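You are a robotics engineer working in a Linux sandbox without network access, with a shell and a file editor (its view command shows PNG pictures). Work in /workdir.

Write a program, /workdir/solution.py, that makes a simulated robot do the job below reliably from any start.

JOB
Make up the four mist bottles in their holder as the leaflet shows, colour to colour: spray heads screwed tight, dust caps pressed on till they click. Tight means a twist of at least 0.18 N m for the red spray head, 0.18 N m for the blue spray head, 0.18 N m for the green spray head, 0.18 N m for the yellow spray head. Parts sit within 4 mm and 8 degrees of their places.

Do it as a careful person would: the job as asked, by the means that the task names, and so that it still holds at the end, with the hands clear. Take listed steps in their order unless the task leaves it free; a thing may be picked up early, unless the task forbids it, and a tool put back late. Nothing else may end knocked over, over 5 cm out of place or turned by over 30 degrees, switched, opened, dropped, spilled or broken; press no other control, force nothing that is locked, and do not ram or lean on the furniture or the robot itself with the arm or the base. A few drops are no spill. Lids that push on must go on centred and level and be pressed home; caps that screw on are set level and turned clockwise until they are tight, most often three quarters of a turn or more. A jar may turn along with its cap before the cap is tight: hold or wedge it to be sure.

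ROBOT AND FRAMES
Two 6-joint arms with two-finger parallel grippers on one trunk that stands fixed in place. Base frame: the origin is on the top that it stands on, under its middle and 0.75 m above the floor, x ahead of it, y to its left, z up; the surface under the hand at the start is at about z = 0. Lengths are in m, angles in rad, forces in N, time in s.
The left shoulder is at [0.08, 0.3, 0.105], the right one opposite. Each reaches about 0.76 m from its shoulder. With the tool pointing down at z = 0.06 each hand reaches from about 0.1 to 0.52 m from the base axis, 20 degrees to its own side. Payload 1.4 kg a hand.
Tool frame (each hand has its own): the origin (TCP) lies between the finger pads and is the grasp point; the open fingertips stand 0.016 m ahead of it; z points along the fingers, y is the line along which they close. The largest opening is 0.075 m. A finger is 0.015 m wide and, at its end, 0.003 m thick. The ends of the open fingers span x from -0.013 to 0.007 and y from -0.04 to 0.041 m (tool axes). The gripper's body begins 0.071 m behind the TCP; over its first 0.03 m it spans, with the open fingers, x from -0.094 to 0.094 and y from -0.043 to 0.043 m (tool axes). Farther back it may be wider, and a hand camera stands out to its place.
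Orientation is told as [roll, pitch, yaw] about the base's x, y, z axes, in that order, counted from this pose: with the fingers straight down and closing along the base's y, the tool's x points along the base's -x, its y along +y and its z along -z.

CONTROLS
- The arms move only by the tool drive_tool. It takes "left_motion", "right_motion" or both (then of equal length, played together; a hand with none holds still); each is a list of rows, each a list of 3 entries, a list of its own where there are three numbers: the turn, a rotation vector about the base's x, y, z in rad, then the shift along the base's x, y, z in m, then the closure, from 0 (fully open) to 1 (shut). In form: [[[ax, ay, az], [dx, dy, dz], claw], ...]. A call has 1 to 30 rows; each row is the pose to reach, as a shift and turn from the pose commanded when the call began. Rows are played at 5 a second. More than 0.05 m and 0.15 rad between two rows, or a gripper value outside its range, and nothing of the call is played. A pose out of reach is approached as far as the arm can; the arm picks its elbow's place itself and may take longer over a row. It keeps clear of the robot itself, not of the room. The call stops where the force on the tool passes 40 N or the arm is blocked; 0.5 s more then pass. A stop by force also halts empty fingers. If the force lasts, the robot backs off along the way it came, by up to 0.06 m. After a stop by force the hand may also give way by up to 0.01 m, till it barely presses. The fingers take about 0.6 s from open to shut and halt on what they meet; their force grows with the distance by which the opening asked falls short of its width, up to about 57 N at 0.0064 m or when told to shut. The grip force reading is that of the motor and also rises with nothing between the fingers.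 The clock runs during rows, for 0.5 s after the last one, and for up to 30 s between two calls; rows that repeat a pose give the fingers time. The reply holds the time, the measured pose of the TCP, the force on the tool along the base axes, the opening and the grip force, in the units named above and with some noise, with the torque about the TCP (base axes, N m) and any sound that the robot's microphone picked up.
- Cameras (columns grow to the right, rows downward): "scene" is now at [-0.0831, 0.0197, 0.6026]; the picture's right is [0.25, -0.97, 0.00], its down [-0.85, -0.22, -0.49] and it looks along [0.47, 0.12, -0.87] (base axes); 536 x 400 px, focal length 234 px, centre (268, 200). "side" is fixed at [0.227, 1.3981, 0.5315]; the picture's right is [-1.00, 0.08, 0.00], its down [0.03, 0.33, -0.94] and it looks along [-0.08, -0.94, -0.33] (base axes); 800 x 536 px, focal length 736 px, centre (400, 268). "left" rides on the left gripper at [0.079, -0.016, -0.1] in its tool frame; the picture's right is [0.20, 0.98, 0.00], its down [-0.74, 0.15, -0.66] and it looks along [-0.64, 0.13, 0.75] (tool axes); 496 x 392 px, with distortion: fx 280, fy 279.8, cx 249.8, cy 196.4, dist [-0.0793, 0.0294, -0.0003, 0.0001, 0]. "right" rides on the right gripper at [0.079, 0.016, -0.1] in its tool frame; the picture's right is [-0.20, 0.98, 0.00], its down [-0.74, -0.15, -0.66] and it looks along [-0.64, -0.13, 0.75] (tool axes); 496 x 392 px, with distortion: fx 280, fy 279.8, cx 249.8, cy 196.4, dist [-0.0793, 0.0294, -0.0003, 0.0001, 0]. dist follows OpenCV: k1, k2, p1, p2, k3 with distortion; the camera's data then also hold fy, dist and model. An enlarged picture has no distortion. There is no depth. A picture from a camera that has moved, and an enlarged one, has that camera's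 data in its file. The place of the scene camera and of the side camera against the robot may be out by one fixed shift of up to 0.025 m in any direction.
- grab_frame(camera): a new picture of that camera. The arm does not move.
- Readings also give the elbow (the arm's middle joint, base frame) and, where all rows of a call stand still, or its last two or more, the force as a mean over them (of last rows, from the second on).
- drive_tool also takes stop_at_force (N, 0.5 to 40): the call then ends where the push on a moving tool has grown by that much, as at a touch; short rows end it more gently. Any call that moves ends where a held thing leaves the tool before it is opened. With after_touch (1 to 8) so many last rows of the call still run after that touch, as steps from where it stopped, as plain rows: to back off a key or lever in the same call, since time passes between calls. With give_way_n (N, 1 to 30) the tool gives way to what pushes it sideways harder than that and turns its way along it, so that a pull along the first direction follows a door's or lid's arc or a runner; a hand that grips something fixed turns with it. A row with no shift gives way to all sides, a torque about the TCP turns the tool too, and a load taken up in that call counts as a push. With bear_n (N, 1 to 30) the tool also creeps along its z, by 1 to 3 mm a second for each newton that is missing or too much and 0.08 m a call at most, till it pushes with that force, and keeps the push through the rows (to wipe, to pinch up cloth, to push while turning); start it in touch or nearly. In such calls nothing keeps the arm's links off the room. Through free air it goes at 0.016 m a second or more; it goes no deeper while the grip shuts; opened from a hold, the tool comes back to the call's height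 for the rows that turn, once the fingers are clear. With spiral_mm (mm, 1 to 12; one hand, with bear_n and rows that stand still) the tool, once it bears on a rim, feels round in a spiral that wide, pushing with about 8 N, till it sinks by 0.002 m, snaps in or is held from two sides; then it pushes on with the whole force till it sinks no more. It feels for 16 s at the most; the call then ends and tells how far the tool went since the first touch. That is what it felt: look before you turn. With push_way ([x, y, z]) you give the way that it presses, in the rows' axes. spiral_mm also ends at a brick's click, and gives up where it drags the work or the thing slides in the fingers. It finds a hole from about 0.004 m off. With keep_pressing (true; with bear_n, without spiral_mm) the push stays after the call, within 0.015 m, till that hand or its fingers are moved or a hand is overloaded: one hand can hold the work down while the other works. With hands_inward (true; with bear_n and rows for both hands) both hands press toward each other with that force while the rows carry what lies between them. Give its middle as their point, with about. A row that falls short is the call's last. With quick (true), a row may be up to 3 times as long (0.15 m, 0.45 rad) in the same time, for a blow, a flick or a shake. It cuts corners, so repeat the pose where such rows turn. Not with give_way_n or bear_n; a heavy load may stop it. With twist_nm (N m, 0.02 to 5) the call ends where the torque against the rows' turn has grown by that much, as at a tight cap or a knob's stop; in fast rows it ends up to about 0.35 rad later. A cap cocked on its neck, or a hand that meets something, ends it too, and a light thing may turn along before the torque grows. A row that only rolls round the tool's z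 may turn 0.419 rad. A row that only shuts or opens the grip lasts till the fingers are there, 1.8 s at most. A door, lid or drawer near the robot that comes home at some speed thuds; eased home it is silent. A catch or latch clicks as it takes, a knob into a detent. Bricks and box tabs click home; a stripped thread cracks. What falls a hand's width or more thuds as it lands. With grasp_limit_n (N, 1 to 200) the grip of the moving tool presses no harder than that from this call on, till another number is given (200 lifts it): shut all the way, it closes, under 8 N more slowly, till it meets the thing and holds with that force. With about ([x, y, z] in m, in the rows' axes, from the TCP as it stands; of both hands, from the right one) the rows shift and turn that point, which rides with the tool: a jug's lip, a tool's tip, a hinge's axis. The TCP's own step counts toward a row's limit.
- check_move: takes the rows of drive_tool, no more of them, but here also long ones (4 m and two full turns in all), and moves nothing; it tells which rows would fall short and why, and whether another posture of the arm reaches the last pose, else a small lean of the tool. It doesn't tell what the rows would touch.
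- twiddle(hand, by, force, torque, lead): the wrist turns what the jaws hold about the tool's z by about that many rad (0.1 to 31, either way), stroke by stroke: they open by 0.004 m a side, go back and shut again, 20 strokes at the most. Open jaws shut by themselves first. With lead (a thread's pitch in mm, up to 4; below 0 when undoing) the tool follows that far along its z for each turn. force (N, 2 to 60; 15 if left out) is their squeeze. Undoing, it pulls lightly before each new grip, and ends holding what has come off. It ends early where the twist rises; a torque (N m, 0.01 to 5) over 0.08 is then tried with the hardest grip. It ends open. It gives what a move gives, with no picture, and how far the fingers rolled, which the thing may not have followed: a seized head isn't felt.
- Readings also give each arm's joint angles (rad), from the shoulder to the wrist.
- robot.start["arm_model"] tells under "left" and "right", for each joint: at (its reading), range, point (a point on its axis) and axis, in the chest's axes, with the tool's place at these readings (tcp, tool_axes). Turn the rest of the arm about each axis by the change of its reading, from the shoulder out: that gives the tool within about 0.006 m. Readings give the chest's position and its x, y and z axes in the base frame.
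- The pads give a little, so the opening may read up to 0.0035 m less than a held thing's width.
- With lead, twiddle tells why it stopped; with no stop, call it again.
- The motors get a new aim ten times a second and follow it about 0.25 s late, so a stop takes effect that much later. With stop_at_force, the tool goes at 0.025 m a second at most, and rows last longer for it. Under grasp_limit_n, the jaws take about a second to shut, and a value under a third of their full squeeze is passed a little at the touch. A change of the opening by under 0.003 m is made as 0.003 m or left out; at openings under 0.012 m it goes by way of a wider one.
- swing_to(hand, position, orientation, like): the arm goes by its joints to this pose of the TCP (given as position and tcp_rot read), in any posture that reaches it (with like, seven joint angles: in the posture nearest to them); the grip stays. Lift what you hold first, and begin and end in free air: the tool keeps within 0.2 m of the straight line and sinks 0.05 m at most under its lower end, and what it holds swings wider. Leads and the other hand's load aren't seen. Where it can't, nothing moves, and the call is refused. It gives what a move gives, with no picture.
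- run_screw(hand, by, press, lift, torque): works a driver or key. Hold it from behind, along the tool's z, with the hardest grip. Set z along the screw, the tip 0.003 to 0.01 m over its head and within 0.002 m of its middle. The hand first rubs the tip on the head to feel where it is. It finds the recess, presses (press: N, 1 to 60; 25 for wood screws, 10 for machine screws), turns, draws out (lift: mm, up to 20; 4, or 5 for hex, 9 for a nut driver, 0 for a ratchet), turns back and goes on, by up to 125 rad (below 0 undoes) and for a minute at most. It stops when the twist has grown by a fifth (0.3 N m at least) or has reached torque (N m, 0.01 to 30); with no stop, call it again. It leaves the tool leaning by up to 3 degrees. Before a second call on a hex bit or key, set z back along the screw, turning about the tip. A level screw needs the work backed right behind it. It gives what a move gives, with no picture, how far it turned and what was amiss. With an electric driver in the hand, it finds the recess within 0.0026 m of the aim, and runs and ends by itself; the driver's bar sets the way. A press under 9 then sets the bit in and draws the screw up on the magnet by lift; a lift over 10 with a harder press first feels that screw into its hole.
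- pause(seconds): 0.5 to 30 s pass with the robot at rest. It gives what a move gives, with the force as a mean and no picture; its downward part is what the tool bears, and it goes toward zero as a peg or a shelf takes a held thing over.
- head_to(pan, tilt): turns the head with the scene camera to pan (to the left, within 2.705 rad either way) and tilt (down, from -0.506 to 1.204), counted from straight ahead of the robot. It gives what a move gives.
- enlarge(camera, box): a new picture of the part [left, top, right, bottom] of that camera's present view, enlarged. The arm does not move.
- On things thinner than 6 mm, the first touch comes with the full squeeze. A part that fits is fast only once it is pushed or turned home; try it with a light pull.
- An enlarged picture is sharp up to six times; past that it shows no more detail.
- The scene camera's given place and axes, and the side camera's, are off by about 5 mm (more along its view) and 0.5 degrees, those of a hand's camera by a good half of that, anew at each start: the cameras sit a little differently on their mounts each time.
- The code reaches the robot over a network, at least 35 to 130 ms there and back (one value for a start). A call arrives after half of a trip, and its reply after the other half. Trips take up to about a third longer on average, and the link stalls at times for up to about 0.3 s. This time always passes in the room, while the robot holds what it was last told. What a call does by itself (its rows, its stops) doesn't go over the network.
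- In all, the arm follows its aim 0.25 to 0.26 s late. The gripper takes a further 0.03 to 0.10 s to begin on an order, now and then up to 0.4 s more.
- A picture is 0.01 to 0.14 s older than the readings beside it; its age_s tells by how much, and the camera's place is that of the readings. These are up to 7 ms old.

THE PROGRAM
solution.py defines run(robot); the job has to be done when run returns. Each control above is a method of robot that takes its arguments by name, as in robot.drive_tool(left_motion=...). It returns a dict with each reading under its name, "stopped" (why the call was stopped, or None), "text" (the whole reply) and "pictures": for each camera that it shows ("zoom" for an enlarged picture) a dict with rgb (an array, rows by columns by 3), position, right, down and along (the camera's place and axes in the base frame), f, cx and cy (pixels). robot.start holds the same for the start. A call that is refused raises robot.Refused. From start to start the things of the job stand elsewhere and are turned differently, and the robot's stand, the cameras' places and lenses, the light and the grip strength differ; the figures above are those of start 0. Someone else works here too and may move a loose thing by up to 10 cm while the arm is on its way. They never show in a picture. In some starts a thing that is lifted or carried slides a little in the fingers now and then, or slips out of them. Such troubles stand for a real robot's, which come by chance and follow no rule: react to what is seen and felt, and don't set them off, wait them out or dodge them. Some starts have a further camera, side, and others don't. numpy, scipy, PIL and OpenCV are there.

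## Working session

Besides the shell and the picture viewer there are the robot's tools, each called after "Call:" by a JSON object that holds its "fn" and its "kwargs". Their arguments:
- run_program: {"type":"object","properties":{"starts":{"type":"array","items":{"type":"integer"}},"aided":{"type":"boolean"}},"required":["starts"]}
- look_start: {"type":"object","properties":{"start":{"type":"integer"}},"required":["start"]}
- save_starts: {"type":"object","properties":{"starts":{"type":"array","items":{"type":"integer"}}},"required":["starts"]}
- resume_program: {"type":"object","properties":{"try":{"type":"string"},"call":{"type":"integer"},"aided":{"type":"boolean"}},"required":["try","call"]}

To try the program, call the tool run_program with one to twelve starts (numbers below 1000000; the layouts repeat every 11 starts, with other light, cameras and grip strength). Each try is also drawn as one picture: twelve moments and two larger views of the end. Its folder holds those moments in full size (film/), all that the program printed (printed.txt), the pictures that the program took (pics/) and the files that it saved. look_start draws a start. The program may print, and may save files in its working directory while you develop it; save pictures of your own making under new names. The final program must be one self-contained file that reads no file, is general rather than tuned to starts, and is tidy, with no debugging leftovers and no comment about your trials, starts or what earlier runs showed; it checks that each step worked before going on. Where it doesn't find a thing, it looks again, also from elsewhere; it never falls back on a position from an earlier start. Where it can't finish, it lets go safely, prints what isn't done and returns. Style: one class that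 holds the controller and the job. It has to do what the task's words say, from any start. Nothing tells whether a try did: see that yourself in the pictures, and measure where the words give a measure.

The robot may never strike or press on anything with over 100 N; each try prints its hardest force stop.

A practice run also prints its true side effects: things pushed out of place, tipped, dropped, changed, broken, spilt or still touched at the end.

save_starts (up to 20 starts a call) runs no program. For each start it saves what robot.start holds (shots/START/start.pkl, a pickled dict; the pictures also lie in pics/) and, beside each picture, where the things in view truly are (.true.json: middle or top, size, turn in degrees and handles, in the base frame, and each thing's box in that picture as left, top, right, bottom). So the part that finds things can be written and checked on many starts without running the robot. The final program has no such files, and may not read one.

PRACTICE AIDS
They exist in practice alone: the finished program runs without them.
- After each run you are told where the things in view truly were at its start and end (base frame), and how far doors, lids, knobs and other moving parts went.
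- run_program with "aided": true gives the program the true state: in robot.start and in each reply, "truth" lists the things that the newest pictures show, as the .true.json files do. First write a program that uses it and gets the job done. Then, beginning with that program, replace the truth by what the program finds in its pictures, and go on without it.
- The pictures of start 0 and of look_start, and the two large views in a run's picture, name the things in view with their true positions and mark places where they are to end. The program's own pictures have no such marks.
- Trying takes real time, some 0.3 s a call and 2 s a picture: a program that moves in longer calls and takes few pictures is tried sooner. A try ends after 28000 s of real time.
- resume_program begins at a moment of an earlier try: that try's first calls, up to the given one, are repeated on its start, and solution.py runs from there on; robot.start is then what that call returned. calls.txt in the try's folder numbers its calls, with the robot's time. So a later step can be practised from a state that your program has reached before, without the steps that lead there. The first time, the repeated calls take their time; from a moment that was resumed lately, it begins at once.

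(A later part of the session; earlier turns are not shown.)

View /workdir/dev/end141.png

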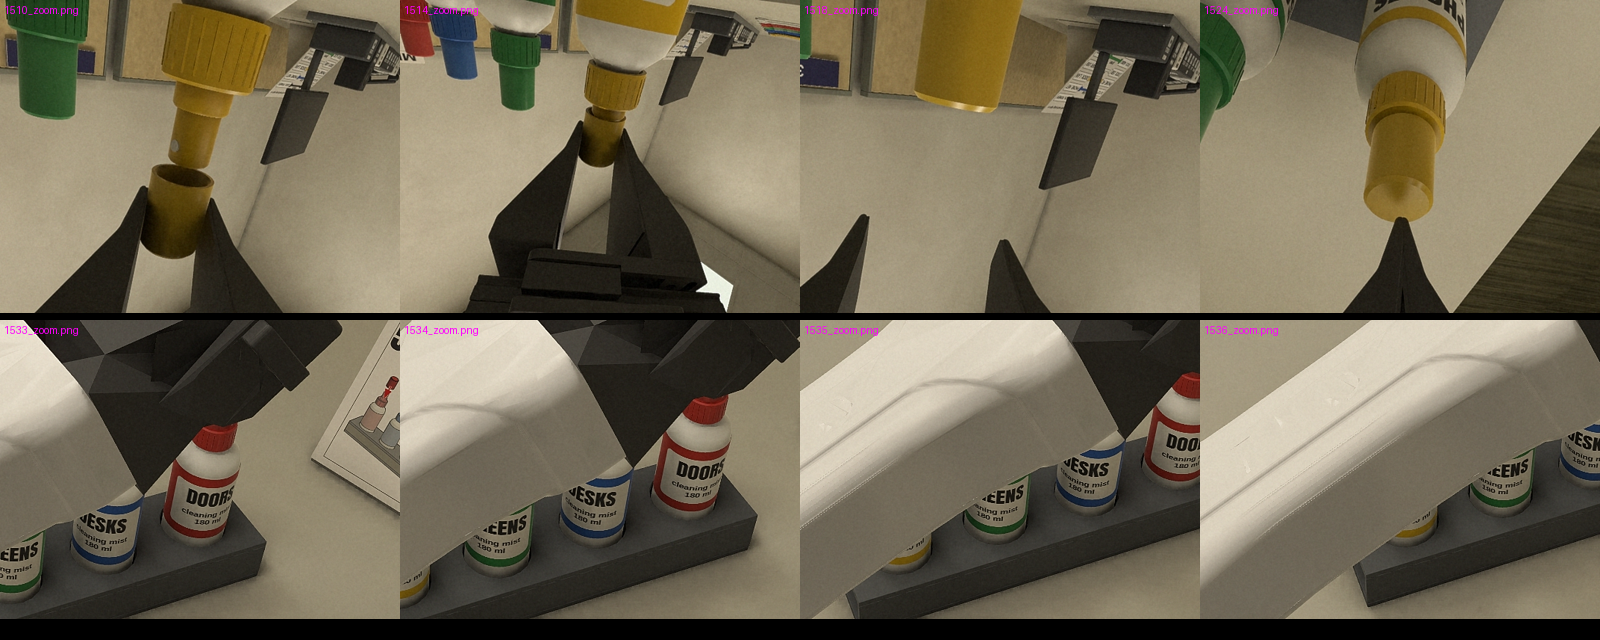

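```bash
cd /workdir; grep -n "click\|All four\|def " solution.py | sed -n '1,260p'
```

```text
25:def pose(place=(0, 0, 0), axes=np.eye(3)):
32:def turn(axis, angle):
41:def inverse(frame):
46:def carry(frame, points):
50:def nudged(frame, step):
55:def between(start, end):
61:def unit(vectors):
65:def lever(arm):
72:def twice(axes):
76:def heading(vector):
80:def angle_between(a, b):
101:def link_frames(base, joints):
110:def tool_pose(base, joints):
114:def solve_joints(base, tool):
131:def joint_room(joints):
140:def joint_axes(frames):
144:def jacobian(frames, point):
149:def weight_torques(frames):
164:def spaced(a, b, step):
169:def edge_rows(points, along, face, other_face, outward, tone, marked):
174:def solid(corners, tone=None, step=0.01, taper=np.nan):
197:def block(xs, ys, zs, tone=None, step=0.01):
201:def lathe(spans, tone=None, step=0.01, centre=(0, 0, 0)):
207:def ring(centre, radius, face, outward, tone):
213:def shape(solids, marks=(), slender=False):
255:def finger(side, gap=0.0, steps=(0.004, 0.007, 0.009, 0.012, 0.018, 0.018)):
295:def arm_shapes(side, gap):
338:def on_table(place, yaw):
343:def is_upright(frame):
347:def laid_down(kind, frame):
364:def white_balance(rgb):
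371:def camera_pose(picture):
376:def project(view, points):
381:def in_frame(view, pixels, border=3):
385:def on_level(view, pixels, height):
392:def sample(image, pixels):
398:def layer(view, colour=None):
410:def colour_mask(view, colour):
414:def slopes(view, colour, tone, shrink):
426:def pierce(planes, eye, targets):
435:def outline(view, form, frame, screens):
458:def trace(view, edges, frame):
471:def best_shift(view, colour, edges, pixels, normals, spread, shrink):
494:def find_edges(view, colour, edges, pixels, normals, reach):
516:def rough_fit(view, colour, edges, frame, doubt):
542:def fit(view, form, colour, frame, doubt, screens):
578:def bar(start, end, count, brightness):
600:def best_apart(peaks, keep):
609:def scan(view, pattern, rest, cell, keep=3):
629:def streaks(view, covered, keep=3, cell=0.0015):
645:def blobs(view, colour, least):
652:def silhouette(view, form, frame, border=0):
664:def unhidden(view, points, screens):
668:def coverage(view, kind, colour, result, patch, screens):
680:def bore_hint(view, frame, screens):
695:def label_hint(view, frame, screens):
728:def style(stations, point, leans, best_lean, opening, back, lift, deeper=0.0, **more):
741:def askew(station, depth, skews, opening, widths):
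750:def endwise(length, depth):
797:def spun(frames):
803:def obstacles(bodies):
810:def distances(points, sizes):
819:def clearance(arm, joints, gap, world, load=None, enough=0.025):
843:def lowest(arm, joints):
851:def joint_line(start, end, step=0.04):
855:def longest_run(flags):
865:    def __init__(self, robot):
886:    def add_arm(self, name, side):
906:    def note(self, reply):
909:            if self.in_work and line.startswith("heard") and ("snap" in line or "click" in line):
910:                self.in_work.clicked = True
928:    def add_errors(self, sigmas):
935:    def selector(self, slot):
938:    def rewrite(self, slot, rows, sigmas):
944:    def loosen(self, thing, sigmas):
949:    def joint_errors(self, arm, joints):
953:    def true_joints(self, arm):
956:    def frame(self, node):
964:    def locate(self, node):
978:    def locate_camera(self, view):
988:    def relative(self, located, reference):
993:    def correct(self, rows, information, evidence):
1005:    def observe(self, rows, misses, sigmas):
1008:    def add_thing(self, kind, colour=None):
1012:                       sense=0.0, score=0.0, daring=0.0, clicked=False, done=False, tries=0)
1016:    def put(self, thing, parent, local, sigmas):
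1021:    def hand_over(self, thing, parent):
1027:    def flip(self, thing):
1035:    def as_view(self, camera, picture):
1045:    def shoot(self, camera, points=None, margin=0.012):
1059:    def turn_head(self, pan, tilt):
1064:    def face(self, points):
1071:    def bounds(self, *things):
1074:    def bodies(self, parked=False):
1084:    def screens(self, view, owner, middle, radius):
1095:    def measure(self, view, thing):
1112:    def believe(self, result):
1115:    def convincing(self, thing, result, stricter=0.0):
1119:    def is_fast(self, part):
1125:    def leeway(self, thing):
1130:    def unsettle(self, thing, share, steady=()):
1136:    def see(self, view, wanted=()):
1144:        def sweep(stricter=0.0):
1161:    def spot(self, view, thing, seen, stricter, widen=0):
1179:    def check_tipped(self, view, part, enough):
1194:    def tell_ends(self, view, thing, result):
1201:    def doubt(self, thing, reference, height=0.0):
1209:    def distance(self, point):
1213:    def is_near(self, point):
1216:    def adopt(self, view, thing, frame, result):
1223:    def find_large(self, thing, views):
1245:    def strays(self, view, colour):
1264:    def identify(self, view, colour, patch):
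1290:    def search_tube(self, view, tube):
1306:    def missing(self, colour):
1309:    def search(self, view):
1325:    def world(self, arm, ignored=None, parked=True):
1332:    def headroom(self):
1336:    def room(self, arm, joints):
1339:    def ease(self, arm, tools, gap, world, spare):
1355:    def rate(self, arm, tools, way, world, most=1.0):
1366:    def standoff(self, arm, tool, thing):
1374:    def grip_merits(self, thing, frames, way, most=(1.0, 1.0)):
1380:    def free_rests(self, thing, arms):
1395:    def plan_relay(self, thing, way, first, last):
1412:    def plan_pick(self, thing, goal):
1439:    def plan_place(self, arm, goal):
1447:    def plan_rest(self, arm, goal=None):
1454:    def share_out_tubes(self):
1464:    def plan_press(self, cap):
1474:    def plan_strokes(self, head):
1479:        def merits(arm, frame, back, spare):
1504:    def viewpoint(self, arm, target, ranges, owners, used, along, margin):
1526:    def route(self, arm, goal):
1533:        def free(joints, margin):
1567:    def follow(self, arm, postures, pace=1.0, touching=False, **stops):
1595:    def move(self, arm, postures, pace=1.0, touching=False):
1600:    def travel(self, arm, goal, optional=False):
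1611:    def slide(self, arm, goal, pace=0.5, touching=False):
1619:    def settle(self, arm, goal, within=0.0007, rounds=4):
1632:    def pushing(self, arm, tools, force):
1638:    def set_jaws(self, arm, gap, force=20):
1644:    def park(self, arm, swing=0.0):
1649:    def other(self, arm):
1652:    def reach(self, arm, tool):
1658:    def withdraw(self, arm):
1667:    def look(self, camera, wanted, points=None, margin=0.03):
1673:    def take_view(self, arm, target, ranges=(0.2, 0.26), owners=(), used=(), along=None, margin=0.02):
1678:    def view_by_either(self, target, **wishes):
1686:    def open_spots(self):
1695:    def hunt(self, wanted, near):
1721:    def find_stands(self, wanted):
1732:    def calibrate(self, arm):
1757:    def make_out_ends(self, thing, along):
1769:    def get_ready(self):
1796:    def lose(self, thing):
1808:    def is_there(self, thing):
1814:    def find(self, thing):
1828:    def find_moved(self, stand):
1838:    def watch(self, arm, wanted, points, sure=lambda: True, wide=False):
1863:    def line_up(self, arm, aim, wanted, points, sure=lambda: True):
1873:    def holds(self, arm, way):
1876:    def check_grip(self, arm):
1880:    def goal(self, part):
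1883:    def earlier(self, part):
1887:    def covered(self, part):
1891:    def misfit(self, thing, goal):
1897:    def is_seated(self, part):
1903:    def pick_up(self, part):
1931:    def take_hold(self, arm, part):
1933:        part.origin, part.clicked = (part.parent, part.local), False
1940:    def deliver(self, part):
1954:    def lay_aside(self, arm, rest):
1966:    def put_down(self, arm, support, seat):
1971:        def aim(height, angle=0.0):
1974:        def line_up(height):
1979:        def is_within(height):
2010:    def twist(self, arm, tools):
2019:    def release(self, arm, parent, local, sigmas):
2034:    def stroke(self, arm, head, grip, angles, push):
2062:    def screw(self, head):
2085:    def press(self, cap):
2086:        """Presses a cap with the shut fingertips until it clicks."""
2090:        def aim(height):
2102:            if cap.clicked:
2108:            raise RuntimeError(f"the {cap.name} does not click")
2113:    def attend(self, part):
2134:    def next_part(self):
2142:    def recover(self):
2155:    def let_go(self, arm):
2169:    def inspect(self):
2183:    def work(self):
2199:    def run(self):
2210:        print("Not done: " + ", ".join(left) if left else "All four bottles are made up.")
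2213:def run(robot):
```

```bash
cd /workdir; sed -n '2030,2214p' solution.py; grep -n "#" solution.py | head -40; grep -n "open(\|pickle\|truth\|\.save\|imwrite\|print(" solution.py
```

```text
        self.watch(arm, [thing], self.bounds(thing))

    # ------------------------------------------------------------ screwing and pressing

    def stroke(self, arm, head, grip, angles, push):
        """Grips a head, turns it while pressing the bottle down, lets go and turns back.

        Gives why the turn was stopped, if it was, and the angle that it reached.
        """
        way, hard = STYLES["screw"], push > LIGHT_PUSH
        self.line_up(arm, lambda: pose(self.frame(head)[:3, 3]) @ turn(2, angles[0]) @ grip, [head, head.support],
                     carry(self.frame(head), np.outer((-0.03, 0.04), Z)))
        self.set_jaws(arm, 0, 200 if hard else 25)
        if not self.holds(arm, way):
            raise RuntimeError(f"the jaws missed the {head.name}")
        sinks = np.minimum((angles[0] - angles) / math.tau * PITCH, max(head.local[2, 3] - HEAD_HOME, 0))
        tools = pose(self.frame(head)[:3, 3] - np.outer(sinks, Z)) @ turn(2, angles) @ grip
        postures = self.pushing(arm, tools, push)
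        twist = np.clip(0.01 * push, *TIGHT) if hard else 0.15
        stopped = (self.follow(arm, postures[:1], 0.4, touching=True)
                   or self.follow(arm, postures[1:], 0.5 if hard else 0.9, touching=True, twist_nm=float(twist)))
        if not stopped:
            self.move(arm, solve_joints(arm.base, tools[-1:]), 0.6, touching=True)
        reached = np.linalg.norm(tools[:, :3, :3] - self.frame(arm)[:3, :3], axis=(1, 2)).argmin()
        self.set_jaws(arm, way.opening)
        head.local = pose(-sinks[reached] * Z) @ head.local
        self.loosen(head, [0.0004, 0.0004, 0.001, 0.01, 0.01, 0])
        self.loosen(head.support, [0.0008, 0.0008, 0.0002, 0.008, 0.008, 0])
        self.loosen(self.holder, np.array([0.001, 0.001, 0, 0, 0, 0.006]) * (1 + hard))
        self.move(arm, solve_joints(arm.base, tools[reached::-1]))
        return stopped, angles[0] - angles[reached]

    def screw(self, head):
        """Turns a head down, and on until it has twice stopped the hand with the full twist."""
        way = STYLES["screw"]
        arm, grip, angles, entry = self.plan_strokes(head)
        self.set_jaws(arm, way.opening)
        self.reach(arm, pose(self.frame(head)[:3, 3]) @ entry)
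        self.watch(arm, [head, head.support], self.bounds(head, head.support), wide=True)
        stops, stopped, turned, push = 0, None, 0.0, HARD_PUSH
        for _ in range(10 + math.ceil(30 / np.ptp(angles))):
            hard = bool(stopped) or head.local[2, 3] < HEAD_HOME + 0.0005 or turned > 19
            stopped, angle = self.stroke(arm, head, grip, angles[:10] if hard else angles, push if hard else LIGHT_PUSH)
            if hard and stopped and "torque" not in stopped:
                push *= 0.9
            if push < 0.65 * HARD_PUSH:
                arm.barred.append(self.true_joints(arm))
                break
            tight = bool(hard and stopped and "torque" in stopped and head.local[2, 3] < HEAD_HOME + 0.004)
            stops, turned = stops + tight, turned + angle
            if tight and stops > 1 and angle < 0.6:
                self.put(head, head.support, pose(HEAD_HOME * Z), HOME_PLAY)
                return self.withdraw(arm)
        raise RuntimeError(f"the {head.name} does not get tight")

    def press(self, cap):
        """Presses a cap with the shut fingertips until it clicks."""
        way = STYLES["press"]
        arm, grip = self.plan_press(cap)

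        def aim(height):
            return pose(self.frame(cap)[:3, 3] + height * Z) @ grip

        self.set_jaws(arm, 0)
        self.reach(arm, aim(way.lift))
        for force in (20, 27):
            self.line_up(arm, lambda: aim(0.008), [cap], self.bounds(cap))
            self.settle(arm, aim(0.0015))
            if not self.follow(arm, self.pushing(arm, aim(-0.001)[None], force), 0.25, touching=True):
                self.move(arm, solve_joints(arm.base, aim(0.003)[None]), 0.5, touching=True)
            self.loosen(cap, [0.0005, 0.0005, 0.002, 0.03, 0.03, 0])
            self.loosen(self.holder, 0.2 * SHOVE)
            if cap.clicked:
                self.put(cap, cap.support, pose(CAP_HOME * Z), HOME_PLAY)
                return self.withdraw(arm)
        self.withdraw(arm)
        self.watch(arm, [cap, cap.support], self.bounds(cap, cap.support))
        if cap.local[2, 3] > CAP_HOME + 0.0007:
            raise RuntimeError(f"the {cap.name} does not click")
        return None

    # ------------------------------------------------------------ the job

    def attend(self, part):
        """Does whatever a part needs next until it is in its place and fast."""
        self.in_work = part
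        for _ in range(10):
            if not part.known or not part.support.known:
                self.find(part.support if part.known else part)
            elif not all(each.done for each in self.earlier(part)):
                return self.let_go(part.parent) if part.parent in self.arms else None
            elif part.parent in self.arms:
                self.deliver(part)
            elif not self.is_seated(part):
                self.pick_up(part)
            else:
                if part.kind == "head":
                    self.screw(part)
                elif part.kind == "cap":
                    self.press(part)
                part.done = True
                return None
        raise RuntimeError(f"the {part.name} does not get to its place")

    def next_part(self):
        """The part in a hand, else the least tried one of the earliest step that is left."""
        waiting = [next(((stage, part) for stage, part in enumerate(stack) if not part.done), None)
                   for stack in self.stacks]
        waiting = [(stage, part) for stage, part in filter(None, waiting) if part.tries < PATIENCE]
        held = [arm.held for arm in self.arms if arm.held]
        return next(iter(held), None) or min(waiting, key=lambda each: (each[0], each[1].tries), default=(0, None))[1]

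    def recover(self):
        """Frees the hands after something went wrong."""
        self.note(self.robot.pause(seconds=0.5))
        self.unsettle(self.in_work.support, 0.6)
        for arm in self.arms:
            if arm.held and not self.holds(arm, arm.held.way):
                self.lose(arm.held)
            if not arm.held and arm.claw == 1:
                self.set_jaws(arm, min(arm.gap + 0.018, 0.075))
            self.withdraw(arm)
            if arm.held and arm.held.tries >= PATIENCE:
                self.let_go(arm)

    def let_go(self, arm):
        """Puts what a hand holds on the table."""
        for _ in range(3):
            with contextlib.suppress(*self.troubles):
                rest = self.plan_rest(arm) if arm.held else None
                if rest and rest.merit > 0:
                    self.lay_aside(arm, rest.frame)
        if arm.held:
            with contextlib.suppress(*self.troubles):
                lowered = pose(-self.bounds(arm.held)[:, 2].min() * Z) @ self.frame(arm)
                self.follow(arm, solve_joints(arm.base, lowered[None]), stop_at_force=8)
            self.lose(arm.held)
            self.set_jaws(arm, 0.075)

    def inspect(self):
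        """With the hands clear, makes sure that what was done still holds."""
        for arm in self.arms:
            self.park(arm)
        for bottle, _, head, cap in self.stacks:
            shown = [part for part in (bottle, head, cap) if part.done]
            for part in shown:
                part.missed = False
            seen = self.look("scene", shown, self.bounds(*shown)) if shown else []
            for part in shown:
                part.done = self.is_seated(part)
                if part.missed and part not in seen:
                    self.lose(part)

    def work(self):
        for _ in range(2):
            while part := self.next_part():
                if part.kind == "tube" and part.parent is self.rack:
                    self.share_out_tubes()
                    part = self.next_part()
                try:
                    self.attend(part)
                except self.troubles:
                    part.tries += 1
                    with contextlib.suppress(*self.troubles):
                        self.recover()
            self.inspect()
            if not self.next_part():
                break

    def run(self):
        try:
            self.get_ready()
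            self.work()
        except self.troubles as trouble:
            print("Stopped:", trouble)
        for step, arm in itertools.product((self.let_go, self.park), self.arms):
            with contextlib.suppress(*self.troubles):
                step(arm)
        left = [f"{NAMES[part.kind]} ({colour})" for colour, stack in zip(COLOURS, self.stacks)
                for part in stack if not part.done]
        print("Not done: " + ", ".join(left) if left else "All four bottles are made up.")


def run(robot):
    MistBottleJob(robot).run()
23:# ---------------------------------------------------------------- poses
84:# ---------------------------------------------------------------- the arms
94:BACKLASH = np.array([0.001, 0.004, 0.0035, 0.003, 0.002, 0.001])    # by which friction holds a joint behind its aim
157:# ---------------------------------------------------------------- shapes
159:TINT, DARK, PLAIN = range(3)    # inside an edge: the thing's colour, darker, or just different
223:COLOURS = ("red", "blue", "green", "yellow")    # the holder's holes in the leaflet's order
250:# Sections of a finger from its tip to its root, in mm: z, x of its back edge, y of its inner and outer face.
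282:FOOT = shape([block((-0.043, 0.043), (-0.108, 0.108), (-0.105, -0.028))])    # an arm's base, with a margin
284:                       block((-0.17, -0.02), (-0.07, 0.09), (0.42, 0.7), step=1)])    # the table and the head
285:# The robot may refuse to take a hand this close to its trunk, its mast and the other arm's base.
291:                  block((-1.2, 1.2), (0.22, 0.3), (0, 0.45), step=1)])    # the leaflet's stand and the wall
304:DRIFT = np.array([0.003, 0.003, 0.003, 0.004, 0.004, 0.004])    # joint errors that change with the posture
305:SAG = (0, 0.003, 0.005, 0.005, 0.015, 0.005)    # rad of unread bending for each N m
306:WELL_READ = ((0.14, 0, 0), (0.36, 0, 0), (0.24, 0, 0.1), (0.24, -0.15, -0.05), (0.24, 0.15, -0.05))    # from a shoulder
307:FIT_FLOOR = np.array([0.0002] * 3 + [0.004] * 3)    # no single fit is trusted beyond this
309:# The ways in which each kind of thing can rest on the table, with its coloured middle over the origin.
319:# These look alike either way round.
321:# The ways, counted from its seat, in which a head can hang on a neck and a bottle can lean in a hole.
331:# Standard errors by which a thing may have moved unnoticed: in the jaws, on the table, on another thing.
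335:HOME_PLAY = np.array([0.0002, 0.0002, 0.0005, 0.004, 0.004, 0.001])    # of a part that is screwed or pressed home
357:# ---------------------------------------------------------------- pictures
359:HUES = {"red": (0, 14), "blue": (218, 12), "green": (132, 22), "yellow": (43, 10)}    # middle, half width
582:# Points on the large things, in mm, with their brightness against one another.
716:# ---------------------------------------------------------------- grips and clearance
722:LONGEST_RUN = 14    # of those spins in one stroke of screwing
723:PATIENCE = 6    # failures after which a part is given up
724:TIGHT = 0.21, 0.25    # N m, both over what the job asks for
725:LIGHT_PUSH, HARD_PUSH = 10, 25    # N on a head, so that its bottle does not turn along
757:# A carried part is lined up at the `entry` heights over its seat until its place is known within `sure`.
758:# It is lowered to `drop` over the seat and let go once it is within `snug`, in the end within `slack`,
759:# and no more than `lean` off the upright.
776:# These grips need less room.  They only serve to take a part to a better place on the table.
794:HEAD_HOME, CAP_HOME = 0.12, 0.0187    # heights on the bottle and on the head when screwed and pressed home
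926:    # ------------------------------------------------------------ the filter
1033:    # ------------------------------------------------------------ seeing
1207:    # ------------------------------------------------------------ finding
1323:    # ------------------------------------------------------------ planning
1565:    # ------------------------------------------------------------ moving
1665:    # ------------------------------------------------------------ getting to know the table
1794:    # ------------------------------------------------------------ handling parts
2204:            print("Stopped:", trouble)
2210:        print("Not done: " + ", ".join(left) if left else "All four bottles are made up.")
```

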